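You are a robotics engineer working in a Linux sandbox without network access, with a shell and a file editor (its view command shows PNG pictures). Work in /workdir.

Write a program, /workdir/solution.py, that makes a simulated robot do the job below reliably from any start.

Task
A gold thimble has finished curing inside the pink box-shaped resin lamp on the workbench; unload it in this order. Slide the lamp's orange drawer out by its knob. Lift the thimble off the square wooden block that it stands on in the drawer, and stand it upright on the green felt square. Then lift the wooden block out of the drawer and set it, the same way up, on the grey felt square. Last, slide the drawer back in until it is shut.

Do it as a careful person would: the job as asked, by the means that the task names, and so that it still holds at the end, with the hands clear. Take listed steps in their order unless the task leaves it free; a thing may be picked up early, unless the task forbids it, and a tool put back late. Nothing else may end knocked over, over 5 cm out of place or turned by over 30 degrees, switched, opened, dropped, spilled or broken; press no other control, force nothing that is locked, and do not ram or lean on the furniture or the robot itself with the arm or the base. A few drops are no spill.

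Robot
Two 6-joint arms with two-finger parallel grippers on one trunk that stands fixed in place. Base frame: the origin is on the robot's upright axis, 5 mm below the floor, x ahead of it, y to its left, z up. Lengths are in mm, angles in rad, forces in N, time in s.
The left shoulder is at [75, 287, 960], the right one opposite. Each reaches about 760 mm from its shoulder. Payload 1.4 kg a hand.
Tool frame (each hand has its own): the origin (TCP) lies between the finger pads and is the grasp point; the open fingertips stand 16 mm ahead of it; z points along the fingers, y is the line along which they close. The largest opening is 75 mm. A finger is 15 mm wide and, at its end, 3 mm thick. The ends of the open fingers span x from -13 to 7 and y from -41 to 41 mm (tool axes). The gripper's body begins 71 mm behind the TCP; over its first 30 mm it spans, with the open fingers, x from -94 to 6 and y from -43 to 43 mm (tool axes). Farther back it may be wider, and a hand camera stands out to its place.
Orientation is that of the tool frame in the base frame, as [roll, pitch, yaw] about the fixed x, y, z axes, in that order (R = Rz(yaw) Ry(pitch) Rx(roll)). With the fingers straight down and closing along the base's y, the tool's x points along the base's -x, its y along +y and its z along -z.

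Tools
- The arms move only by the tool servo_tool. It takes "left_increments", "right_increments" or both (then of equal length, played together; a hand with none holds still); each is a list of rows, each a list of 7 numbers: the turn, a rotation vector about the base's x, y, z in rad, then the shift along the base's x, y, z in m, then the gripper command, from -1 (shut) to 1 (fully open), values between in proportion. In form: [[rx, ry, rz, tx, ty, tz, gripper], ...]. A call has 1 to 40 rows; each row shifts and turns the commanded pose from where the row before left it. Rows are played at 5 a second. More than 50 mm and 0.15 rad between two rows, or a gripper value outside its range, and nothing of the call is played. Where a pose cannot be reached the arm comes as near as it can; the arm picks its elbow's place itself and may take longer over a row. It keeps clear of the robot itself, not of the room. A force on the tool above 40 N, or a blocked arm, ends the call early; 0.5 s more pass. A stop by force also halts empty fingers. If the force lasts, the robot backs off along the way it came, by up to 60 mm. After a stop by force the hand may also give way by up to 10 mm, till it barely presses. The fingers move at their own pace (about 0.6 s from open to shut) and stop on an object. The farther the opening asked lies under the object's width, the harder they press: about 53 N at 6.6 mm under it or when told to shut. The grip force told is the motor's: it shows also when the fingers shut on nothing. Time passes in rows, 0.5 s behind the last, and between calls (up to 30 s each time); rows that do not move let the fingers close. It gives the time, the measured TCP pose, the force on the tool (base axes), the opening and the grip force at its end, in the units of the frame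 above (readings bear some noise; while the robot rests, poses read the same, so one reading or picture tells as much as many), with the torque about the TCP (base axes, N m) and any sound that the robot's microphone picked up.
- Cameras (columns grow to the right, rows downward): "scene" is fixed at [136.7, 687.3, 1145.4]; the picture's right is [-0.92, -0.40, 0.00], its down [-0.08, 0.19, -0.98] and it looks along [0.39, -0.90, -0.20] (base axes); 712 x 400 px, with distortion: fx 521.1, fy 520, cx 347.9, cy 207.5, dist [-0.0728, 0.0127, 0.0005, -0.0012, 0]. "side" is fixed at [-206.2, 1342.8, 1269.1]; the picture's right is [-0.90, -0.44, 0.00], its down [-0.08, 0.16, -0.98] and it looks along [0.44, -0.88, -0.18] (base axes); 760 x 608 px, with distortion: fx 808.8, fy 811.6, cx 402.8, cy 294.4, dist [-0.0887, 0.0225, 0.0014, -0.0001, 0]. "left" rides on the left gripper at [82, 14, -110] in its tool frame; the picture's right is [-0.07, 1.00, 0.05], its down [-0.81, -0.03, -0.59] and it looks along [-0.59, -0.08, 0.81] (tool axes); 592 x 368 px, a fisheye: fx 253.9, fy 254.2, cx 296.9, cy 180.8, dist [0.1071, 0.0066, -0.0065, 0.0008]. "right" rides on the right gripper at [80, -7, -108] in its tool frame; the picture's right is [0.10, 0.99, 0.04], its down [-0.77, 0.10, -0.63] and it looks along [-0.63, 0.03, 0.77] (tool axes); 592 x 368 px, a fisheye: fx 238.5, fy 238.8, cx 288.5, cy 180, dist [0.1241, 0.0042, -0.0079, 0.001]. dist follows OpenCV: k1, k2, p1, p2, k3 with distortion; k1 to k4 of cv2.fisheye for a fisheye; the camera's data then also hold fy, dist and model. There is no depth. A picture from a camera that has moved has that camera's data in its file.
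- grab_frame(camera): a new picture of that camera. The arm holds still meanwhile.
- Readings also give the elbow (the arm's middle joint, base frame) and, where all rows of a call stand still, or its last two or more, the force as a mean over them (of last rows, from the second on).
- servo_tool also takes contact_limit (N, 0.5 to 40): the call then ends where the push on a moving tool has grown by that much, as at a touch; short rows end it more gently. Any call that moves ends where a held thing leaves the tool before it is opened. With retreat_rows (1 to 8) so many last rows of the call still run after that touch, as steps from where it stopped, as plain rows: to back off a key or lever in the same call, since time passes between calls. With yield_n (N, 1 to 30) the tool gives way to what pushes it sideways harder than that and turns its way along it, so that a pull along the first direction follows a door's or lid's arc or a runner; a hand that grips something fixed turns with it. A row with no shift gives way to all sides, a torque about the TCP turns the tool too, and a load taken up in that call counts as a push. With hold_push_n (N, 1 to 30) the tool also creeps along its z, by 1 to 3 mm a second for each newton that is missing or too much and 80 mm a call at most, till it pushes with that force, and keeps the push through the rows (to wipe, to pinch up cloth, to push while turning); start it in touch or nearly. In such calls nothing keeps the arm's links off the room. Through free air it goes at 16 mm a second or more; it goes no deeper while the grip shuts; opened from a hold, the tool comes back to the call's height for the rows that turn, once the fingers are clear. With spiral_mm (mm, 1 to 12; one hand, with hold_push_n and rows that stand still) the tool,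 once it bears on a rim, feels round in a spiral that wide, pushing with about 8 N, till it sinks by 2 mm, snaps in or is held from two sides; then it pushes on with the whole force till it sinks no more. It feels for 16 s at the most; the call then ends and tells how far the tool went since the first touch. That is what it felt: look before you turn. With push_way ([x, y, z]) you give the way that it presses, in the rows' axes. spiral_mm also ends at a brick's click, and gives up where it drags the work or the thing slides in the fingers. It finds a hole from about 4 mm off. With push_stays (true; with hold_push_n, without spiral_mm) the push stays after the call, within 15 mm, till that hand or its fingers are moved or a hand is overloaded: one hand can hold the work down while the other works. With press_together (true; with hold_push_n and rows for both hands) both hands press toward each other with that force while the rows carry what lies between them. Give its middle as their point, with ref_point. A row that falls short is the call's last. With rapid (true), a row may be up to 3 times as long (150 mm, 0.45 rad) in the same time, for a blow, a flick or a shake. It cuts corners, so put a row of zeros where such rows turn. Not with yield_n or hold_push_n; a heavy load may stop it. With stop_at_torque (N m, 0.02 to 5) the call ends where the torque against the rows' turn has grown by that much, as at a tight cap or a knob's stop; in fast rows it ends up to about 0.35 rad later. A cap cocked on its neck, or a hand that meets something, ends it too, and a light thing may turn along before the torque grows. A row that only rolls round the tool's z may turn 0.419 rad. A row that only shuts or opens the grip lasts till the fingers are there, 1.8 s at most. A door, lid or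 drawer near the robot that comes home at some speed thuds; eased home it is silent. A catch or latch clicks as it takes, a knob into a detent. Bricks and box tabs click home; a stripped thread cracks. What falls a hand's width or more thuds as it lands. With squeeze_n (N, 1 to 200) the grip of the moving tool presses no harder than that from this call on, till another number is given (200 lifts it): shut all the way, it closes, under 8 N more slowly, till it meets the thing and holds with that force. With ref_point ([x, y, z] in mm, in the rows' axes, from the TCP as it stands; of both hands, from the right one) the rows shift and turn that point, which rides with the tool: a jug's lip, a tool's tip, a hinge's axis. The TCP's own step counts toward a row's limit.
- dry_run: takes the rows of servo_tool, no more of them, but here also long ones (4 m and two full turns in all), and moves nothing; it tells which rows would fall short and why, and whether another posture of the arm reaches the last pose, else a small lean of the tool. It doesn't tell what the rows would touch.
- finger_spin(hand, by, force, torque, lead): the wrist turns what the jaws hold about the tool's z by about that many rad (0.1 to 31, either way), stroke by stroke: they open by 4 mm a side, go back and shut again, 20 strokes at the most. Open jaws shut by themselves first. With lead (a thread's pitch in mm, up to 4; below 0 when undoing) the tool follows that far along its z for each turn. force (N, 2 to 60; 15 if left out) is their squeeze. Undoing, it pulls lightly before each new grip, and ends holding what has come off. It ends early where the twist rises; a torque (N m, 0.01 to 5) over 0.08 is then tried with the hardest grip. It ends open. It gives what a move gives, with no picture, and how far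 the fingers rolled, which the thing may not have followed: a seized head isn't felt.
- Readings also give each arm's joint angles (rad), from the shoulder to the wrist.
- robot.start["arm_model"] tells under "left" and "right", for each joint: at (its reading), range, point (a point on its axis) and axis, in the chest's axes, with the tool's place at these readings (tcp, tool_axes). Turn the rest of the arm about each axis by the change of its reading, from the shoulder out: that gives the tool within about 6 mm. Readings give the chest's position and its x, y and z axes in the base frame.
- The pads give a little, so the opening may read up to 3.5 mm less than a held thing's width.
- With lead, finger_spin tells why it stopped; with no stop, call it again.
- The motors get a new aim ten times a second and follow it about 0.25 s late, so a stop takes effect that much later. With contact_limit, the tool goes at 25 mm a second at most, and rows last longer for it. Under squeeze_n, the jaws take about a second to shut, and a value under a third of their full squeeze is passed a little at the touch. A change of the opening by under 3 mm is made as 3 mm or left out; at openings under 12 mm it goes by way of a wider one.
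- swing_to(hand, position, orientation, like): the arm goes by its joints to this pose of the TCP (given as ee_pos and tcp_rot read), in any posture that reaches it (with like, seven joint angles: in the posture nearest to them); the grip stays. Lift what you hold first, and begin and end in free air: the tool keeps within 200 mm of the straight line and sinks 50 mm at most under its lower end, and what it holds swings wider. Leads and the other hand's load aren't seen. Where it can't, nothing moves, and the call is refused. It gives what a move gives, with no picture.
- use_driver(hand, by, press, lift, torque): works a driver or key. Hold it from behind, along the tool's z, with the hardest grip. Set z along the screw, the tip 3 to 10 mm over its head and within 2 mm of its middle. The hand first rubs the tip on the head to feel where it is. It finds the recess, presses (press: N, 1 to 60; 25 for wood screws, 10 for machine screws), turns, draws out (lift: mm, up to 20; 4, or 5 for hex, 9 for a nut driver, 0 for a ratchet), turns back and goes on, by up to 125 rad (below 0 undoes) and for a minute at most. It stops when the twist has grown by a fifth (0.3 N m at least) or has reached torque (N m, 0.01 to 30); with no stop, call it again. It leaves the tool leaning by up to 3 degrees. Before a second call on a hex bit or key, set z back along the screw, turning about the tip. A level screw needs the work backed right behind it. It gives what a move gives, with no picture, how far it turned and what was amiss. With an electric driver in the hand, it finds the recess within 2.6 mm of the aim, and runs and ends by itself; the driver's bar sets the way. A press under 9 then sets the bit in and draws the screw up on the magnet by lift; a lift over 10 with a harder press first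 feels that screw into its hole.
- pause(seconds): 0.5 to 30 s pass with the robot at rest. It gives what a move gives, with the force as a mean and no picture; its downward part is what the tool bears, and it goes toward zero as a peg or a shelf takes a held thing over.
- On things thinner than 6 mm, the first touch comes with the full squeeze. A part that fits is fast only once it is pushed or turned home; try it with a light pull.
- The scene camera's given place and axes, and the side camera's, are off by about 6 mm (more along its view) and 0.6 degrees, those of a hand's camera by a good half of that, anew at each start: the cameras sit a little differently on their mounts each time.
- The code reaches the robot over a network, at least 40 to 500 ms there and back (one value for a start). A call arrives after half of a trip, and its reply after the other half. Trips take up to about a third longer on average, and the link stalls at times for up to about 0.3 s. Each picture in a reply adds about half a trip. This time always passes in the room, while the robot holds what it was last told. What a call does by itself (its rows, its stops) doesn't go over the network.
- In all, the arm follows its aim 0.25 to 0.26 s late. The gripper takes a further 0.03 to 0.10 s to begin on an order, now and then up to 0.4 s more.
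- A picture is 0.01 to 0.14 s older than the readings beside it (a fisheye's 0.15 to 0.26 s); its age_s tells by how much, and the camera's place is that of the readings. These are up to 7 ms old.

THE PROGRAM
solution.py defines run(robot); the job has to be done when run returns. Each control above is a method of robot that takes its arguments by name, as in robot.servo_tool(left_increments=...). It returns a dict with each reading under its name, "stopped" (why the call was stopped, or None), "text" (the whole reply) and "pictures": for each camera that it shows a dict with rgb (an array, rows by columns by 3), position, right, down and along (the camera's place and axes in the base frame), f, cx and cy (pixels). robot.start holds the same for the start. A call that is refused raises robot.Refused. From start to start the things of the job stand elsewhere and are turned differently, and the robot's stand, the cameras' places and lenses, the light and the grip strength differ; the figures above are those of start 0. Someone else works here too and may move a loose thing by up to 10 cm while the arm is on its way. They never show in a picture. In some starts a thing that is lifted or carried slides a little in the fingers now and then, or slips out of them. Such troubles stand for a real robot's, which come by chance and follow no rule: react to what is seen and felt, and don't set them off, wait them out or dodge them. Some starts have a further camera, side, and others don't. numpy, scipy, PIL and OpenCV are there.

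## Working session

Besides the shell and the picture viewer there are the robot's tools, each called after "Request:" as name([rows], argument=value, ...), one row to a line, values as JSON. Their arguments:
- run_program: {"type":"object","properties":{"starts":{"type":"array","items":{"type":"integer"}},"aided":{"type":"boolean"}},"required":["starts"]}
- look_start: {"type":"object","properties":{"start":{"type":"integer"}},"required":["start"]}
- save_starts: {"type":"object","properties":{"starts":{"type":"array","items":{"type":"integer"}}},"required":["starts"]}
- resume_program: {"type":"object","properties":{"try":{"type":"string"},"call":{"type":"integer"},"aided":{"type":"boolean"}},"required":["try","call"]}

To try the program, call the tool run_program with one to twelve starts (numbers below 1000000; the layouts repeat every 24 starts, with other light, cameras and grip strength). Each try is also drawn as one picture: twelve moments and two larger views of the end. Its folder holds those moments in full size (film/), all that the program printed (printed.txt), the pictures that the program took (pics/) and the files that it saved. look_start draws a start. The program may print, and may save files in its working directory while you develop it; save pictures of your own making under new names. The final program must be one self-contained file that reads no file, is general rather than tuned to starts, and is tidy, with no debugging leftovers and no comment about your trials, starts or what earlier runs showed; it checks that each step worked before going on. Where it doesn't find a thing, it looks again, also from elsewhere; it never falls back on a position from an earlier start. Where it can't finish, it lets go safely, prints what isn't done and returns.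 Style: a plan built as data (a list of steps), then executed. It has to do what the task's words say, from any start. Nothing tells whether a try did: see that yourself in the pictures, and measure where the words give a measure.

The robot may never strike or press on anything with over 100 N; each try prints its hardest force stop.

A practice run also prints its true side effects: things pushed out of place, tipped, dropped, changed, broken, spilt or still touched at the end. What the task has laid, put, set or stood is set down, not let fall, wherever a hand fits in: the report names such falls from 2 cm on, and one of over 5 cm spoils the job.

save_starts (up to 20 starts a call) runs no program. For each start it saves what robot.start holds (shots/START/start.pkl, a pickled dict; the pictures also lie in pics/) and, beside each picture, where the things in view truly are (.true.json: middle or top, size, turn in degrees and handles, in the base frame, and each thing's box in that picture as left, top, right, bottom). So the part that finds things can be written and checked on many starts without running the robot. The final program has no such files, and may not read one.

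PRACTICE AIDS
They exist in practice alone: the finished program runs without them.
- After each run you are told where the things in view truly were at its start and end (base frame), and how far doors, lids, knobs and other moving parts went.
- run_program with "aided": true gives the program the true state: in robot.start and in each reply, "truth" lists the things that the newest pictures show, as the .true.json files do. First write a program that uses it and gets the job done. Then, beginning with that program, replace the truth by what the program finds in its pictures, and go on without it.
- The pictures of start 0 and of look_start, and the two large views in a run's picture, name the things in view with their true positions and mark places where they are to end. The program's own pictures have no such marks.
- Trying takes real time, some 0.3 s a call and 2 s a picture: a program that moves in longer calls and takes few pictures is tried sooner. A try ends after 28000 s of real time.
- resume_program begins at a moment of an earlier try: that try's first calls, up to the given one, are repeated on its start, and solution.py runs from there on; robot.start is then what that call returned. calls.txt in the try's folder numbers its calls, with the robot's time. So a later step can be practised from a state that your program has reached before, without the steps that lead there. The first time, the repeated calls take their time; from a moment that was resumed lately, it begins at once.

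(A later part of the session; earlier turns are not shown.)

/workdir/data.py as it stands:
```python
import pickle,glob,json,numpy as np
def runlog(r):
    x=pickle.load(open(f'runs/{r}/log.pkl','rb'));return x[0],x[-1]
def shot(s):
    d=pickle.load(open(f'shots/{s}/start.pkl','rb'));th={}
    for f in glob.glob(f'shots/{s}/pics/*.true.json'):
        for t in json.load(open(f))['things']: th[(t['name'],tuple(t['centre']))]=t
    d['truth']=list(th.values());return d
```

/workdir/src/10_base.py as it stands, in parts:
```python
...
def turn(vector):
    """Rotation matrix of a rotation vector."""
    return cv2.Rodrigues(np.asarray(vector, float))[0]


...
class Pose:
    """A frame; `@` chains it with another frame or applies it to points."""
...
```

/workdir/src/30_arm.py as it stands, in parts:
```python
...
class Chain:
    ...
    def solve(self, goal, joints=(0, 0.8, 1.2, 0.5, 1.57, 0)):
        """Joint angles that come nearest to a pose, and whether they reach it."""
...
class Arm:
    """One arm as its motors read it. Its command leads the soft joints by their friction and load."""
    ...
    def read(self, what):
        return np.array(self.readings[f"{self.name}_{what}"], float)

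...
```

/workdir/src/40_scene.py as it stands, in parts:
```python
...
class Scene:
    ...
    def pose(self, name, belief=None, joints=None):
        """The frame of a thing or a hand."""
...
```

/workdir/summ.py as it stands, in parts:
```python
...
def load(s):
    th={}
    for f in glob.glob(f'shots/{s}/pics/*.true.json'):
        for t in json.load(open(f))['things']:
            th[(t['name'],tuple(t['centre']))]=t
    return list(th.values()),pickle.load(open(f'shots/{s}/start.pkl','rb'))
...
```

```bash
cd /workdir && cat dev.py ovl.py build.sh v.sh ed.py sh2.py zoom.py; ls runs
```

```text
# ---- dev harness: logs every call, prints estimates against the truth
import pickle,traceback,sys
np.set_printoptions(linewidth=250,suppress=True,precision=1)
REPLAY=0;CALLS=[];LOOKS=[];TR={}
class Spy:
    def __init__(s,r):s.r=r;s.start=r.start;s.Refused=r.Refused
    def servo_tool(s,**k):
        o=s.r.servo_tool(**k);CALLS.append(('servo',k,{a:b for a,b in o.items() if a!='pictures'}))
        ex={a:b for a,b in o.items() if a not in s.start and 'allow a turn' not in a and 'mean force' not in a and 'stops so' not in a}
        if ex or o['stopped']:print('   !!',o['stopped'],{a:b for a,b in ex.items() if 'stopped' not in a})
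        return o
    def grab_frame(s,**k):
        o=s.r.grab_frame(**k);CALLS.append(('grab',k,dict(o)))
        for t in o.get('truth',[]):TR[t['name']]=t
        return o
_look=Scene.look
def look(S,arm,*a,**k):
    FITS.clear();h0=S.pose(arm.name).inverse();b={n:h0@S.pose(n).position for n in SHAPES};seen=_look(S,arm,*a,**k);h=S.pose(arm.name).inverse();o=CALLS[-1][2];T={t['name']:t for t in o.get('truth',[])}
    LOOKS.append((arm.name,o['pictures'][arm.name],[(f[0],f[1].parts,f[1].senses,f[2],f[3]) for f in FITS]))
    print(f'  L{len(LOOKS)-1}',arm.name[0],'|',', '.join(f[0] for f in FITS),'| jump',*[f"{n[:5]} {np.linalg.norm(h@S.pose(n).position-b[n]):.1f}" for n in sorted(seen)],'| slide %.1f'%S.slide,'lamp',S.belief['lamp'])
    tr=T.get('resin lamp tray')
    if tr:
        u=-unit(np.array(tr['axis']));print('       true slide',tr['now'],'lamp',(np.array(tr['handles'][0])+u*tr['now']),'%.1f'%heading(u),*[f"{n[-5:]} {T[n]['centre'][:2]} z{T[n]['foot_top_z'][0]-TR.setdefault('z',tr['handles'][0][2]-35):.0f} t{T[n]['tilt']}" for n in('thimble','printing block') if n in T])
    for n in('thimble','block'):
        t=T.get(n if n=='thimble' else 'printing block')
        if S.carrier[n]!='drawer' and (n in seen or S.carrier[n]==arm.name):
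            p=S.pose(n);print('       est',n,S.carrier[n],p.position-Z*S.belief['bench'],'tilt %.0f'%(np.arccos(min(1,p.axes[2,2]))/DEG),'true',t and (t['centre'][:2],t['foot_top_z'][0]-TR['z'],t['tilt']))
    return seen
Scene.look=look
_move=Arm.move
def move(A,goals,*a,**k):
    r=_move(A,goals,*a,**k);g=goals[-1];p=A.pose()
    print('  go',A.name[0],'t%.0f'%A.readings['time'],g.position.round(),'pitch %.0f yaw %.0f'%(np.arccos(-g.axes[2,2])/DEG,heading(g.axes[:,2])),'err',p.position-g.position,turn_between(g.axes,p.axes)/DEG,'F',A.read('ft_force'),'w',A.read('grip_width'));return r
Arm.move=move
_press=Arm.press
def press(A,f,*a,**k):
    p=A.pose();r=_press(A,f,*a,**k);print('  press',A.name[0],f,'moved',A.pose().position-p.position,turn_between(p.axes,A.pose().axes)/DEG,'F',A.read('ft_force'));return r
Arm.press=press
_grip=Arm.grip
def grip(A,*a,**k):
    p=A.pose();r=_grip(A,*a,**k);print('  grip',A.name[0],a,r,A.read('finger_force'),'moved',A.pose().position-p.position);return r
Arm.grip=grip
_run=run
def run(robot):
    out=sys.stdout
    if not REPLAY:sys.stdout=open('dev.txt','w')
    try:_run(Spy(robot))
    except Exception:print('EXC',[(f.name,f.lineno) for f in traceback.extract_tb(sys.exc_info()[2])][2:],sys.exc_info()[1])
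    finally:
        if not REPLAY:pickle.dump((CALLS,LOOKS,dict(robot.start)),open('log.pkl','wb'));sys.stdout.close();sys.stdout=out
# dev: overlay of fits; exec after the sources
_fit=fit;FITS=[]
def fit(prior,groups,shape,seen,outline):
    r=_fit(prior,groups,shape,seen,outline);n=[k for k in SHAPES if SHAPES[k] is shape];n=list(groups)[-1] if shape is FELT else (n or ['fing'])[0]
    pts=seen(r[0]);FITS.append((f"{n[:5]} {r[1]}/{len(outline)} s{r[2]:.0f}",shape,pts,outline));return r
def overlay(data,text=''):
    P=Picture(data,Pose());k=2;im=cv2.resize(data['rgb'],None,fx=k,fy=k,interpolation=cv2.INTER_CUBIC);px=lambda p:((P.pixels(p)+.5)*k*16-8).clip(-1e5,1e5).astype(np.int32)
    for _,shape,pts,o in FITS:
        for a,b in zip(*shape.edges(pts)):cv2.polylines(im,[px(np.linspace(pts[a],pts[b],8))],False,(255,255,255),1,cv2.LINE_AA,4)
        g=edge_misses(shape,pts,pts[None],o)[1]
        for p,e in zip(px(o[:,0]),g):cv2.circle(im,tuple(p.tolist()),20,(0,0,255) if e<1.3 else (255,0,255),-1,cv2.LINE_AA,4)
    im=im[::-1,::-1].copy();cv2.putText(im,text,(8,24),0,0.8,(0,255,255),2);return im
#!/bin/sh
cd /workdir
if [ "$1" = dev ]; then cat src/*.py ovl.py dev.py $2 > solution.py; else cat src/*.py > solution.py; fi
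python -m py_compile solution.py && wc -l solution.py
#!/bin/sh
# v.sh RUN [from-pattern] : condensed dev log
cd /workdir; sed -n "/${2:-.}/,\$p" runs/$1/dev.txt | sed 's/  */ /g; s/\[ /[/g; s/ \]/]/g; s/\. / /g; s/\.\]/]/g' | cut -c1-${W:-190}
def sub(f,a,b):
    import glob
    f=glob.glob(f'src/{f}*')[0] if f.isdigit() else f
    s=open(f).read();assert s.count(a)==1,(f,s.count(a),a);open(f,'w').write(s.replace(a,b))
# sh2.py RUN idx.. : overlays of logged looks -> m.png
import sys,glob,pickle
from mont import mont
for f in sorted(glob.glob('src/[1-4]*.py'))+['ovl.py']:exec(compile(open(f).read(),f,'exec'))
ims=[];raw='raw' in sys.argv
for a in sys.argv[1:]:
    if '_' in a:run=a;L=pickle.load(open(f'runs/{a}/log.pkl','rb'))[1]
    elif a!='raw':
        c,d,F=L[int(a)];FITS.clear()
        for n,parts,senses,pts,o in([] if raw else F):
            s=Shape(pts);s.parts,s.senses=parts,senses;FITS.append((n,s,pts,o))
        ims.append(overlay(d,f'{run} L{a} {c}'))
mont(ims,2,w=900,h=560) if len(ims)<=4 else mont(ims,3,w=640,h=398)
# zoom.py NAME RUN idx.. : crops round a thing's fit, with chroma maps
import sys,glob,pickle
from mont import mont
for f in sorted(glob.glob('src/[12]*.py')):exec(compile(open(f).read(),f,'exec'))
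ims=[];name=sys.argv[1]
for a in sys.argv[2:]:
    if '_' in a:run=a;L=pickle.load(open(f'runs/{a}/log.pkl','rb'))[1];continue
    c,d,F=L[int(a)];P=Picture(d,Pose());f=[f for f in F if f[0].startswith(name)] or [f for f in F if f[0][:5] in('block','green')];x,y=P.pixels(f[-1][3]).mean(0).astype(int);r=45
    cr=lambda im:cv2.resize(cv2.getRectSubPix(im,(2*r,2*r),(float(x),float(y)))[::-1,::-1],(220,220),interpolation=cv2.INTER_CUBIC)
    cm=lambda v,a,b:cv2.applyColorMap(((v-a)/(b-a)*255).clip(0,255).astype(np.uint8),cv2.COLORMAP_TURBO)[...,::-1].copy()
    ims.append(np.vstack([cr(d['rgb']),cr(cm(P.yellow,0,2.5)),cr(cm(P.red,-.3,.7))]));print(run,a,'wood',np.median(P.red[P.wood]).round(2),np.median(P.yellow[P.wood]).round(2),P.bright.round())
mont(ims,8,w=220,h=660)
003_start0
004_start0
004_start3
004_start7
005_start1
005_start18
006_start11
006_start13
006_start18
006_start2
007_start1
007_start11
007_start18
007_start2
008_start1
008_start18
008_start19
008_start2
009_start2
010_start2
011_start1
011_start18
011_start5
011_start6
012_start10
012_start12
012_start4
012_start7
012_start8
```

```bash
cd /workdir && W=230 ./v.sh 012_start10
```

```text
find the lamp and the felts
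 go l t2 [380 240 1050] pitch 30 yaw -35 err [-0.2 -0.1 0.4] [0.2 -0.1 0.2] F [5.4 -1.6 3.3] w 75.0
 L0 l | fing 140/195 s3, drawe 62/66 s0, green 52/52 s1, grey 99/99 s1, lamp 7/15 s0 | jump drawe 668.9 green 511.0 grey 596.9 | slide 0.2 lamp [664.3 79 6.9]
 true slide 0.0 lamp [663 82 896] 6.3 block [738.0, 91.0] z13 t0
 go r t6 [380 -240 1050] pitch 30 yaw 35 err [0.2 1.2 -1] [-0 -0.1 -0.3] F [0.1 1.8 0.5] w 75.0
 L1 r | fing 154/204 s1, drawe 64/69 s1, green 85/86 s2, grey 39/39 s1, lamp 10/14 s0 | jump drawe 8.4 green 8.8 grey 5.3 | slide 0.2 lamp [657.7 76.9 6.1]
 true slide 0.0 lamp [663 82 896] 6.3 block [738.0, 91.0] z13 t0
slide the drawer out
 go l t10 [625 158 1019] pitch 58 yaw -22 err [-1 0.1 -1.5] [0.6 0.2 -0.2] F [-10 3.2 -3.1] w 0.0
 L2 l | drawe 165/168 s3, green 0/25 s0, lamp 34/35 s0 | jump drawe 5.7 lamp 5.7 | slide 0.2 lamp [658.3 78.6 6.1]
 true slide 0.0 lamp [663 82 896] 6.3 imble [738.0, 91.0] z37 t0 block [738.0, 91.0] z13 t0
 go l t12 [694 130 987] pitch 58 yaw -22 err [0 -0.6 0.5] [0.4 -0.4 -0.2] F [-11.7 3.3 -3.1] w 0.0
 L3 l | drawe 188/198 s1, lamp 56/63 s0 | jump drawe 2.4 lamp 2.4 | slide -0.2 lamp [656.9 80.2 6.3]
 true slide 0.0 lamp [663 82 896] 6.3 imble [738.0, 91.0] z37 t0 block [738.0, 91.0] z13 t0
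 go l t14 [698 128 979] pitch 58 yaw -22 err [1.4 0.8 3] [0.1 -0.2 -0] F [-5.6 1.7 0.8] w 0.0
 go l t16 [702 128 972] pitch 58 yaw -22 err [0 1.4 0.7] [0.2 -0.2 0.1] F [7.5 -2 2.9] w 0.0
 press l [-0 -0 -2] moved [-0.5 0.2 -0.4] [0.1 0.1 -0.1] F [5.5 -1.5 3.7]
 press l [-0 -0 -18] moved [-4.8 1.2 -12.1] [0.6 2.1 0.1] F [0.5 -0.6 17.6]
 go r t24 [600 34 952] pitch 58 yaw 33 err [-0.7 -0.5 -0.3] [-0.5 0.1 0.1] F [-6 -3.8 -1] w 40.0
 L4 r | fing 115/207 s2, drawe 197/199 s5, lamp 33/35 s0 | jump drawe 9.1 lamp 9.0 | slide -0.4 lamp [658.8 83 6.5]
 true slide 0.0 lamp [663 82 896] 6.3 imble [738.0, 91.0] z37 t0 block [738.0, 91.0] z13 t0
 go r t26 [638 67 918] pitch 58 yaw 34 err [-1.4 -0.2 0.1] [-0.4 -0.1 -0] F [-11.9 -7.2 -0.7] w 40.0
 L5 r | fing 107/197 s1, drawe 238/261 s1, lamp 33/39 s0 | jump drawe 2.1 lamp 2.0 | slide -0.5 lamp [660.1 84.3 6.8]
 true slide 0.0 lamp [663 82 896] 6.3 imble [738.0, 91.0] z37 t0 block [738.0, 91.0] z13 t0
 go r t28 [654 78 905] pitch 58 yaw 34 err [-0.7 -0.7 0.1] [-0.2 0.1 0] F [-11.7 -7.3 -0.2] w 40.0
 go r t29 [658 81 901] pitch 58 yaw 34 err [-0.1 -1 1.4] [-0.1 -0.1 -0] F [-3.2 -1.5 1.6] w 40.0
 grip r (0,) 21.4 32.4 moved [-0.2 1.5 -0.9]
 L6 r | drawe 141/179 s1, lamp 32/43 s0 | jump drawe 2.6 lamp 1.5 | slide 15.5 lamp [660 84.5 7.3]
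 true slide 15.9 lamp [662.8 81.8 896] 6.3 imble [722.0, 89.0] z37 t0 block [722.0, 89.0] z13 t0
 L7 r | drawe 213/253 s0, lamp 10/23 s0 | jump drawe 0.4 | slide 59.6 lamp [660.2 84.4 7.3]
 true slide 58.7 lamp [663.3 81.5 896] 6.3 imble [680.0, 84.0] z37 t0 block [680.0, 84.0] z13 t0
 L8 r | drawe 183/230 s0 | jump drawe 0.4 | slide 91.7 lamp [660.1 84.3 7.3]
 true slide 90.4 lamp [662.8 82 896] 6.3 imble [648.0, 80.0] z37 t0 block [648.0, 80.0] z13 t0
 L9 r | drawe 168/216 s0 | jump drawe 0.3 | slide 100.0 lamp [660.1 84.5 7.2]
 true slide 98.3 lamp [662.7 81.9 896] 6.3 imble [641.0, 79.0] z37 t0 block [641.0, 79.0] z13 t0
 grip r (40,) 40.3 0.1 moved [-8.6 -1 -10.8]
 go r t44 [533 50 915] pitch 57 yaw 34 err [-0.5 1.4 -1.1] [0.1 0.2 0.1] F [4.6 3.7 -0.9] w 40.3
 go r t48 [377 -239 1059] pitch 30 yaw 35 err [-0.8 0.9 -1.8] [-0 0.1 -0] F [1.1 1.9 -1.5] w 75.0
 press l [0 0 0] moved [4.7 -1.4 12.6] [-0.6 -2.3 -0.1] F [-8.9 2.1 -2.2]
 go l t52 [691 129 1008] pitch 59 yaw -22 err [-0.5 0.3 -0.1] [-0 -0.2 -0] F [3.3 -0.6 -1.6] w 0.0
 go l t56 [383 236 1060] pitch 31 yaw -36 err [-0.3 0.2 0.1] [-0 0.1 -0] F [4.8 -2.5 4.1] w 75.0
 L10 l | fing 137/193 s1, drawe 84/91 s1, green 53/53 s1, grey 101/101 s0, lamp 6/13 s0, thimb 10/12 s0, block 11/12 s1 | jump drawe 3.5 green 4.5 grey 3.0 | slide 99.8 lamp [660.4 85.3 7.2]
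 true slide 98.3 lamp [662.7 81.9 896] 6.3 imble [641.0, 79.0] z37 t0 block [641.0, 79.0] z13 t0
lift the thimble off the block
 go l t60 [596 93 1000] pitch 43 yaw -21 err [-0.4 1.4 -0.3] [0.3 0.1 -0] F [-11.8 5 -5.2] w 40.0
 L11 l | fing 95/153 s0, drawe 141/176 s1, green 56/60 s0, lamp 31/34 s3, thimb 38/38 s1, block 34/39 s7 | jump block 2.4 drawe 2.8 green 2.0 lamp 3.8 thimb 2.0 | slide 96.0 lamp [663.5 79 6.5]
 true slide 98.3 lamp [662.7 81.9 896] 6.3 imble [641.0, 79.0] z37 t0 block [641.0, 79.0] z13 t0
 go l t62 [627 81 961] pitch 42 yaw -22 err [-2.4 1.3 -1] [0.1 0 0.1] F [-10.8 3.5 -2.8] w 40.0
 L12 l | fing 101/223 s0, drawe 203/242 s1, green 43/49 s1, lamp 43/50 s0, thimb 45/45 s0, block 38/41 s1 | jump block 1.9 drawe 1.7 green 1.4 lamp 2.0 thimb 1.8 | slide 96.7 lamp [664.8 78.8 6.4]
 true slide 98.3 lamp [662.7 81.9 896] 6.3 imble [641.0, 79.0] z37 t0 block [641.0, 79.0] z13 t0
 go l t65 [635 79 931] pitch 42 yaw -22 err [-0.3 1.1 -0.9] [0.1 0.3 0.1] F [-2.9 1 -0.1] w 40.0
 go l t66 [637 78 925] pitch 42 yaw -22 err [-2 0.9 -2.9] [0.2 0.4 0.1] F [-5.8 2 -0.1] w 40.0
 grip l (0,) 16.6 16.0 moved [2.1 -1.9 -1.1]
 go l t71 [628 78 965] pitch 42 yaw -23 err [-0.1 0.9 -5.1] [0.4 0.2 0] F [-1.6 0.9 -3.3] w 16.6
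 L13 l | drawe 195/239 s2, green 46/53 s0, lamp 40/50 s0, thimb 25/25 s2, block 6/59 s2 | jump drawe 3.1 green 3.0 lamp 3.4 thimb 2.1 | slide 96.9 lamp [664.9 77.9 6.4]
 true slide 98.3 lamp [662.7 81.9 896] 6.3 imble [631.0, 80.0] z76 t1 block [643.0, 81.0] z13 t0
 est thimble left [634.6 78.3 75.5] tilt 2 true ([631.0, 80.0], 76.0, 1)
stand the thimble on the green felt
 go l t75 [499 -92 967] pitch 41 yaw -44 err [-1.1 -0.8 -2.4] [0 0.1 -0.2] F [-9 8.2 -3.3] w 16.6
 L14 l | drawe 152/152 s5, green 122/122 s3, thimb 21/22 s2, block 0/16 s1 | jump drawe 4.9 green 4.9 thimb 0.3 | slide 96.6 lamp [663.8 78.7 6.4]
 true slide 98.3 lamp [662.7 81.9 896] 6.3 imble [503.0, -91.0] z80 t2 block [643.0, 81.0] z13 t0
 est thimble left [503.3 -91.8 79.4] tilt 1 true ([503.0, -91.0], 80.0, 2)
 go l t79 [498 -97 916] pitch 42 yaw -44 err [-1.7 0.5 -4.1] [0.5 0.2 -0.1] F [5 -4.7 1.3] w 16.6
 L15 l | drawe 89/93 s3, green 154/209 s5, thimb 36/37 s2 | jump drawe 1.6 green 3.2 thimb 0.5 | slide 96.4 lamp [662.9 78.9 6.1]
 true slide 98.3 lamp [662.7 81.9 896] 6.3 imble [502.0, -93.0] z26 t2 block [643.0, 81.0] z13 t0
 est thimble left [500.9 -93.7 26.5] tilt 0 true ([502.0, -93.0], 26.0, 2)
 go l t81 [496 -97 889] pitch 41 yaw -44 err [1.1 -0.7 1.6] [-0.3 -0.4 -0.1] F [-5.1 4.9 1.6] w 16.6
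 L16 l | drawe 114/116 s2, green 133/159 s3, thimb 10/30 s0 | jump drawe 1.0 green 2.3 | slide 96.2 lamp [662.5 78.9 6]
 true slide 98.3 lamp [662.7 81.9 896] 6.3 imble [503.0, -95.0] z6 t0 block [643.0, 81.0] z13 t0
 est thimble left [501.2 -94.9 5.9] tilt 1 true ([503.0, -95.0], 6.0, 0)
 grip l (np.float64(30.6),) 30.7 0.0 moved [-0.5 -0.9 0.3]
 go l t86 [488 -98 930] pitch 42 yaw -44 err [-0.8 -0.5 -4.7] [0.6 0.4 -0.2] F [0.1 0.5 -2.2] w 30.7
 L17 l | fing 135/198 s0, drawe 118/118 s1, green 165/165 s3, thimb 34/44 s1 | jump drawe 1.3 green 3.5 thimb 6.6 | slide 96.3 lamp [661.4 79.3 5.9]
 true slide 98.3 lamp [662.7 81.9 896] 6.3 imble [503.0, -95.0] z5 t0 block [643.0, 81.0] z13 t0
 est thimble bench [503.6 -97.5 5.4] tilt 1 true ([503.0, -95.0], 5.0, 0)
 go l t90 [381 236 1057] pitch 32 yaw -35 err [-1 1.1 -1.6] [0.2 0.6 0.1] F [3.4 -1.4 0.8] w 75.0
 L18 l | fing 141/196 s1, drawe 83/92 s1, green 49/55 s1, grey 100/100 s1, lamp 8/16 s0, thimb 8/13 s0, block 16/19 s0 | jump block 8.1 drawe 8.1 green 9.4 grey 6.0 | slide 96.7 lamp [660.7 79.3 6.1]
 true slide 98.3 lamp [662.7 81.9 896] 6.3 imble [503.0, -95.0] z5 t0 block [643.0, 81.0] z13 t0
lift the block out of the drawer
 go l t95 [594 73 982] pitch 46 yaw 3 err [-1.3 -0.8 -1.8] [0.3 -0 -0.4] F [-12.4 7.4 -5.5] w 75.0
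 L19 l | fing 138/207 s0, drawe 273/286 s1, lamp 30/33 s0, block 15/38 s2 | jump drawe 1.8 lamp 2.2 | slide 96.7 lamp [661.1 79.5 6]
 true slide 98.3 lamp [662.7 81.9 896] 6.3 block [643.0, 81.0] z13 t0
 go l t96 [626 75 941] pitch 45 yaw 2 err [0.4 -0.8 -0.7] [-0.1 -0.3 -0.1] F [-13.8 6.2 -3.3] w 75.0
 L20 l | fing 71/197 s0, drawe 295/344 s3, lamp 19/27 s1 | jump drawe 3.0 lamp 3.4 | slide 97.0 lamp [660.2 80.7 5.9]
 true slide 98.3 lamp [662.7 81.9 896] 6.3 block [643.0, 81.0] z13 t0
 go l t99 [634 78 911] pitch 46 yaw 3 err [-0.6 0.4 0.1] [-0 -0.2 0] F [3.3 -2.5 1.8] w 75.0
 go l t100 [636 79 905] pitch 46 yaw 3 err [-0.9 1 -1] [0.2 0.2 0.2] F [-5.8 2.5 -0.7] w 75.0
 grip l (0,) 49.7 26.9 moved [1.7 -1.3 1.3]
 go l t105 [629 79 975] pitch 46 yaw 2 err [-1.8 -0.2 -1] [0.1 0.1 0.1] F [-13 6.8 -4.7] w 49.7
 L21 l | drawe 207/228 s1, lamp 17/29 s1 | jump drawe 2.7 lamp 3.5 | slide 96.4 lamp [660.4 80.5 5.9]
 true slide 98.3 lamp [662.7 81.9 896] 6.3 block [633.0, 83.0] z81 t1
 est block left [627.4 81.9 79.8] tilt 0 true ([633.0, 83.0], 81.0, 1)
set the block on the grey felt
 go l t110 [526 284 977] pitch 46 yaw -3 err [-3.1 0.5 -2.8] [0.2 0.7 0.2] F [6.1 -0.5 0.2] w 49.7
 L22 l | drawe 132/138 s1, grey 95/95 s3, lamp 13/14 s0 | jump drawe 6.3 grey 6.1 lamp 6.5 | slide 96.4 lamp [659.7 80.8 6]
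 true slide 98.3 lamp [662.7 81.9 896] 6.3 block [528.0, 284.0] z81 t1
 est block left [523.8 283.4 79.6] tilt 1 true ([528.0, 284.0], 81.0, 1)
 go l t113 [525 288 925] pitch 46 yaw -2 err [-2.7 1.4 -3.9] [0 0.8 0.1] F [0.5 0.2 1.1] w 49.7
 L23 l | drawe 118/120 s1, grey 178/181 s1, lamp 14/17 s0 | jump drawe 1.1 grey 1.7 lamp 1.3 | slide 96.0 lamp [659.2 81 6]
 true slide 98.3 lamp [662.7 81.9 896] 6.3 block [527.0, 288.0] z30 t1
 est block left [523.1 288.4 28.3] tilt 1 true ([527.0, 288.0], 30.0, 1)
 go l t116 [524 289 896] pitch 46 yaw -2 err [-1.8 0.4 -0.3] [0.1 0.3 0] F [-1.3 -0.2 2.7] w 49.7
 L24 l | drawe 124/139 s0, lamp 14/16 s0 | jump drawe 1.0 lamp 1.1 | slide 96.1 lamp [659.1 81.2 6]
 true slide 98.3 lamp [662.7 81.9 896] 6.3 block [527.0, 289.0] z5 t0
 est block left [523.6 288.9 3] tilt 0 true ([527.0, 289.0], 5.0, 0)
 grip l (np.float64(63.7),) 63.6 0.2 moved [0 -0.1 0.1]
 go l t120 [514 289 936] pitch 46 yaw -2 err [-1.6 -0.5 -3.6] [-0.1 0.2 -0.1] F [-0.2 -0.7 -2.4] w 63.6
 L25 l | fing 145/224 s0, drawe 115/118 s0, lamp 16/18 s0, block 54/101 s5 | jump block 8.6 drawe 1.7 lamp 2.0 | slide 96.1 lamp [658 81.8 6.1]
 true slide 98.3 lamp [662.7 81.9 896] 6.3 block [527.0, 289.0] z5 t0
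 est block bench [529.5 288.8 4.2] tilt 2 true ([527.0, 289.0], 5.0, 0)
 go l t124 [383 239 1052] pitch 32 yaw -35 err [-1.2 0.6 -2] [-0.2 0.3 0.1] F [-3.9 1.1 -4.3] w 74.6
 L26 l | fing 139/193 s0, drawe 87/92 s2, green 48/54 s1, lamp 7/14 s0, thimb 9/14 s0, block 44/53 s1 | jump block 5.0 drawe 5.3 green 4.4 | slide 96.2 lamp [657.7 81.7 6.3]
 true slide 98.3 lamp [662.7 81.9 896] 6.3 imble [503.0, -95.0] z5 t0 block [527.0, 289.0] z5 t0
 est block bench [529.4 288 3.9] tilt 3 true ([527.0, 289.0], 5.0, 0)
slide the drawer shut
 go l t128 [626 159 1016] pitch 58 yaw -23 err [-0 -0.2 -0.8] [0 0.2 0.2] F [1 0.4 0.4] w 0.0
 L27 l | drawe 70/78 s2, lamp 33/35 s3 | jump drawe 3.1 lamp 3.0 | slide 95.5 lamp [658.4 81 5.9]
 true slide 98.3 lamp [662.7 81.9 896] 6.3 block [527.0, 289.0] z5 t0
 go l t130 [693 132 989] pitch 58 yaw -23 err [-0.8 1.4 -1.2] [0.3 -0 0] F [-13 3.1 -3.3] w 0.0
 L28 l | drawe 33/37 s1, lamp 55/63 s4 | jump drawe 1.8 lamp 0.6 | slide 94.8 lamp [657.5 80.7 6.2]
 true slide 98.3 lamp [662.7 81.9 896] 6.3 block [527.0, 289.0] z5 t0
 go l t132 [698 130 978] pitch 58 yaw -23 err [0.5 0.1 -0] [0.2 -0.5 -0.3] F [-9.3 2.9 -2.4] w 0.0
 go l t133 [701 128 972] pitch 58 yaw -22 err [-2.6 0.1 0.3] [-0 -0.1 -0.2] F [-9 2.2 -1.1] w 0.0
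 press l [-0 -0 -2] moved [1.4 0.4 0] [-0 -0.3 0.1] F [7.8 -1.9 5]
 press l [-0 -0 -18] moved [-4.2 0.5 -12.7] [0.5 1.8 0.2] F [0 0.1 17.3]
 go r t140 [505 29 951] pitch 58 yaw 34 err [-0.3 -1.3 -3] [-0.4 0.4 0.1] F [-6.9 -5.2 -1.2] w 40.0
 L29 r | fing 75/200 s1, drawe 153/153 s2, green 125/134 s2, lamp 22/24 s0, thimb 41/51 s1 | jump drawe 2.9 green 3.6 lamp 2.9 thimb 2.7 | slide 94.8 lamp [657.9 81.3 6.2]
 true slide 98.3 lamp [662.7 81.9 896] 6.3 imble [503.0, -95.0] z5 t0 block [527.0, 289.0] z5 t0
 est thimble bench [503.5 -96.2 5.2] tilt 1 true ([503.0, -95.0], 5.0, 0)
 go r t142 [542 56 918] pitch 58 yaw 34 err [1.7 -0.6 -0.7] [0.1 -0 0.1] F [-8.1 -6.3 0.1] w 40.0
 L30 r | fing 99/199 s0, drawe 184/211 s0, green 85/87 s0, thimb 28/45 s1 | jump drawe 1.0 green 0.6 thimb 1.4 | slide 94.8 lamp [658 81 6.3]
 true slide 98.3 lamp [662.7 81.9 896] 6.3 imble [503.0, -95.0] z5 t0 block [527.0, 289.0] z5 t0
 est thimble bench [502.7 -95.9 5.6] tilt 1 true ([503.0, -95.0], 5.0, 0)
 go r t145 [558 67 905] pitch 58 yaw 34 err [1.1 0.2 0.5] [-0.1 -0.2 -0.1] F [-6.2 -4.6 1.1] w 40.0
 go r t146 [563 71 901] pitch 58 yaw 34 err [0.5 -0 -0] [-0 -0 0.1] F [-4.1 -4 0] w 40.0
 grip r (0,) 21.3 29.2 moved [0 0.2 -0.1]
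 L31 r | drawe 175/200 s0, lamp 14/20 s0 | jump drawe 0.4 lamp 3.9 | slide 74.5 lamp [661.8 81.2 6.4]
 true slide 74.7 lamp [663.2 82.2 896] 6.3 block [527.0, 289.0] z5 t0
 L32 r | drawe 157/187 s0, lamp 29/36 s0 | jump drawe 0.8 lamp 1.1 | slide 23.4 lamp [662.8 81.9 6.4]
 true slide 23.3 lamp [663.2 81.6 896] 6.3 block [527.0, 289.0] z5 t0
 L33 r | drawe 225/249 s0, lamp 39/47 s0 | jump drawe 1.1 lamp 1.0 | slide 3.5 lamp [662.6 82.7 6.5]
 true slide 3.7 lamp [662.7 82.4 896] 6.3 block [527.0, 289.0] z5 t0
 !! None {'right hand out of reach, approached as far as the arm can': 'row 3 (row 3: the arm is stretched; short by 3.0 mm and 0.0 rad)'}
 L34 r | drawe 226/251 s0, lamp 38/42 s0 | jump drawe 0.8 lamp 0.7 | slide 2.8 lamp [662.6 82.3 6.5]
 true slide 3.3 lamp [663.3 82.4 896] 6.3 block [527.0, 289.0] z5 t0
 grip r (40,) 40.3 0.1 moved [0.2 -0.5 0.1]
 go r t162 [641 62 926] pitch 57 yaw 34 err [0.7 1.9 -10.2] [0.5 0.2 0.2] F [13.1 8.2 -0.3] w 40.3
 go r t166 [381 -237 1052] pitch 30 yaw 36 err [1.5 3.3 -7.1] [0.4 0.2 -0.3] F [2.1 0.7 0.8] w 75.0
 press l [0 0 0] moved [5 -1.2 13.7] [-0.7 -2.7 0] F [9.4 -2.6 2.7]
 go l t170 [690 129 1009] pitch 59 yaw -22 err [-0.8 -0.4 -4.9] [0 0.1 -0.2] F [-0.8 0.2 -2.6] w 0.0
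 go l t173 [383 238 1052] pitch 32 yaw -35 err [0.3 -0.8 -2.1] [-0.1 0.1 0.4] F [4 -2.6 2.5] w 74.5
 L35 l | fing 140/195 s0, drawe 68/71 s0, green 49/55 s0, lamp 8/15 s0, thimb 8/12 s0, block 44/51 s0 | jump block 1.9 drawe 4.2 green 1.8 | slide 3.3 lamp [661.7 81 6.9]
 true slide 3.3 lamp [663.3 82.4 896] 6.3 imble [503.0, -95.0] z5 t0 block [527.0, 289.0] z5 t0
 est block bench [530 288.6 3.8] tilt 3 true ([527.0, 289.0], 5.0, 0)
```

```bash
cd /workdir && ls runs/012_start10 runs/012_start10/film; tail -30 runs/012_start10/calls.txt | cut -c1-200
```

```text
runs/012_start10:
calls.txt
dev.txt
film
film.png
log.pkl
pics
printed.txt
solution.py

runs/012_start10/film:
00_0s.png
01_12s.png
02_31s.png
03_45s.png
04_56s.png
05_69s.png
06_90s.png
07_103s.png
08_116s.png
09_132s.png
10_157s.png
11_174s.png
75 127.8 s servo_tool
76 128.1 s grab_frame
77 129.9 s servo_tool
78 130.2 s grab_frame
79 131.6 s servo_tool
80 132.8 s servo_tool
81 134.0 s servo_tool
82 136.4 s servo_tool
83 140.4 s servo_tool
84 140.7 s grab_frame
85 142.5 s servo_tool
86 142.8 s grab_frame
87 144.7 s servo_tool
88 145.9 s servo_tool
89 148.3 s servo_tool
90 150.1 s servo_tool
91 150.3 s grab_frame
92 153.2 s servo_tool
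93 153.5 s grab_frame
94 155.3 s servo_tool
95 155.6 s grab_frame
96 157.2 s servo_tool
97 157.5 s grab_frame
98 160.2 s servo_tool
99 161.8 s servo_tool
100 165.8 s servo_tool
101 168.4 s servo_tool
102 170.0 s servo_tool
103 173.2 s servo_tool
104 173.5 s grab_frame
```

```bash
cd /workdir && cat plantest.py; cat > t1.py <<'E'
import pickle,glob,numpy as np
for f in sorted(glob.glob('src/[1-3]*.py')):exec(open(f).read())
np.set_printoptions(linewidth=200,precision=3,suppress=True)
C,L,S=pickle.load(open('runs/012_start10/log.pkl','rb'))
A=Arm(None,'right',dict(S));print(A.chain.limits)
cmd=A.pose()
for i,(k,a,o) in enumerate(C):
    if k=='servo' and 'right_increments' in a:
        q=np.array(o['right_joint angles'])[A.chain.used];el=[]
        for r in a['right_increments']:
            cmd=Pose(cmd.position+np.array(r[3:6])*1000,turn(r[:3])@cmd.axes);el.append(A.chain.solve(cmd,q)[0][2])
        if i>84 or 8<i<22:print(i,q,np.array(el[-7:]),o['right_ee_pos'],cmd.position.round(1),o['right_ft_force'])
E
python t1.py
```

```text
import sys,time
from data import *
for f in sorted(glob.glob('src/[1-5]*.py')):exec(compile(open(f).read(),f,'exec'))
np.set_printoptions(linewidth=220,suppress=True,precision=0)
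class R:pass
_f=first_in_reach
def first_in_reach(ch):
    ch=list(ch);r=_f(ch);global COST;COST=[c[0] for c in ch if c[3] is r][0];return r
pit=lambda p:'%.0f/%.0f'%(np.arccos(-p.axes[2,2])/DEG,heading(p.axes[:,2]))
for s in range(24):
    st=shot(s);r=R();r.start=st;arms={n:Arm(r,n,dict(st)) for n in('left','right')};S=Scene(r,arms);T=st['truth'];t0=time.time()
    tr=[t for t in T if t['name']=='resin lamp tray'][0];k=tr['handles'][0];B=S.belief
    B.mean[B.slots['lamp']]=k[0],k[1],heading(-np.array(tr['axis']));B.mean[B.slots['bench']]=k[2]-35;B.mean[B.slots['slide']]=88 if s in(9,16,17,19,21) else 102
    for n,f in zip(('green felt','grey felt'),sorted([t for t in T if t['name']=='felt patch'],key=lambda t:t['centre'][1])):B.mean[B.slots[n]]=*f['centre'][:2],f['yaw']
    out=[s,'rest',pit(plan_rest(S,arms['left']))]
    try:
      for n,f,w in(('thimble','green felt',30),('block','grey felt',63)):
        a,g=plan_grasp(S,n,f);h=S.pose(n)@g;out+=['|',n[:3],a.name[0],pit(g),'cr%.0f'%Solids(S).crowding(a,h,GRIPS[n]['opening'],['thimble','block'])[0]]
        q=a.chain.solve(h)[0];a.joints=lambda q=q:q;S.hand_over(n,a.name,[1]*6)
        p=S.pose(f)@plan_set_down(S,a,n,f,w);out+=['->',(p.position-S.pose(f).position)[:2],pit(p@g),'cr%.0f'%Solids(S).crowding(a,p@g,w,[n])[0],'c%.0f'%COST]
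        S.carrier[n]='bench';S.belief=S.belief.reset(n,np.r_[p.position[:2],6,0,0,heading(p.axes[:,0])],1)
      g=plan_knob_grasp(S,arms['right'],S.slide);out+=['| knob',pit(g),'c%.0f'%COST,'cam',g@arms['right'].camera_place]
    except Failed as e:out+=[e]
    print(*out,'%.1fs'%(time.time()-t0))
[[-2.583 -1.536  0.035 -1.536  0.035 -2.059]
 [ 3.019  2.059  3.054  1.536  3.107  2.059]]
12 [0.487 0.763 1.22  0.161 1.496 0.737] [1.492 1.46  1.424 1.382 1.334 1.279 1.217] [599.2, 33.5, 951.8] [601.3  36.6 948.7] [-6.0, -3.8, -1.0]
14 [0.508 1.033 0.871 0.229 1.508 0.749] [1.138 1.056 0.961 0.849] [636.4, 66.7, 917.6] [636.9  68.6 911. ] [-11.9, -7.2, -0.7]
16 [0.508 1.197 0.604 0.333 1.499 0.754] [0.805 0.743 0.671 0.585] [653.1, 77.6, 904.6] [652.1  79.9 897.8] [-11.7, -7.3, -0.2]
17 [0.508 1.265 0.48  0.386 1.501 0.754] [0.535 0.462] [658.3, 80.3, 902.3] [656.4  83.2 894.1] [-3.2, -1.5, 1.6]
18 [0.508 1.262 0.496 0.372 1.496 0.757] [0.462 0.462 0.462 0.462 0.462] [658.1, 81.8, 901.4] [656.4  83.2 894.1] [1.6, 1.3, 1.3]
19 [0.522 1.084 0.866 0.145 1.517 0.77 ] [0.589 0.68  0.756 0.822 0.882] [641.5, 80.2, 901.7] [631.   80.1 894.1] [12.7, 6.8, -0.3]
21 [ 0.553  0.888  1.241 -0.033  1.543  0.787] [0.996 1.047 1.095 1.14  1.184 1.225 1.265] [599.0, 75.6, 901.2] [586.9  74.4 894.1] [9.5, 5.3, 0.9]
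86 [ 0.581  0.742  1.463 -0.077  1.562  0.794] [1.527 1.504 1.481 1.457] [559.3, 67.5, 905.4] [557.7  68.9 899.5] [-6.2, -4.6, 1.1]
87 [ 0.581  0.768  1.431 -0.072  1.559  0.796] [1.439 1.425] [563.1, 71.0, 901.0] [560.8  73.9 895.7] [-4.1, -4.0, 0.0]
88 [ 0.581  0.771  1.424 -0.063  1.557  0.798] [1.425 1.425 1.425 1.425 1.425] [563.1, 71.2, 900.9] [560.8  73.9 895.7] [-5.2, -5.1, 0.1]
89 [0.559 0.86  1.253 0.03  1.536 0.784] [1.389 1.351 1.312 1.272 1.229] [587.3, 73.2, 900.8] [590.5  77.2 895.7] [-8.6, -5.0, 0.8]
91 [0.52  1.107 0.789 0.251 1.503 0.763] [1.102 1.056 1.006 0.954 0.896 0.834 0.764] [637.7, 79.1, 901.1] [639.7  82.7 895.7] [-10.1, -7.2, 1.1]
93 [0.508 1.314 0.372 0.461 1.492 0.754] [0.698 0.622 0.523 0.364] [657.1, 81.2, 901.2] [657.9  84.7 895.7] [-6.8, -4.6, 1.2]
95 [0.506 1.333 0.335 0.48  1.491 0.754] [0.24  0.19  0.169 0.039 0.035 0.035] [658.1, 81.0, 901.6] [666.4  85.7 895.7] [-3.7, -3.3, 1.5]
97 [0.506 1.333 0.335 0.48  1.492 0.754] [0.035 0.035 0.035 0.035 0.035] [658.3, 80.5, 901.7] [666.4  85.7 895.7] [2.0, 0.9, -0.2]
98 [0.49  1.073 0.792 0.283 1.471 0.752] [0.198 0.472 0.595 0.685] [641.7, 63.6, 916.1] [650.   64.7 927. ] [13.1, 8.2, -0.3]
99 [ 0.124 -0.038  1.641  1.07   1.319 -0.389] [1.394 1.444 1.487 1.526 1.559 1.589 1.615] [382.9, -234.0, 1044.6] [ 387.2 -235.3 1046. ] [2.1, 0.7, 0.8]
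```

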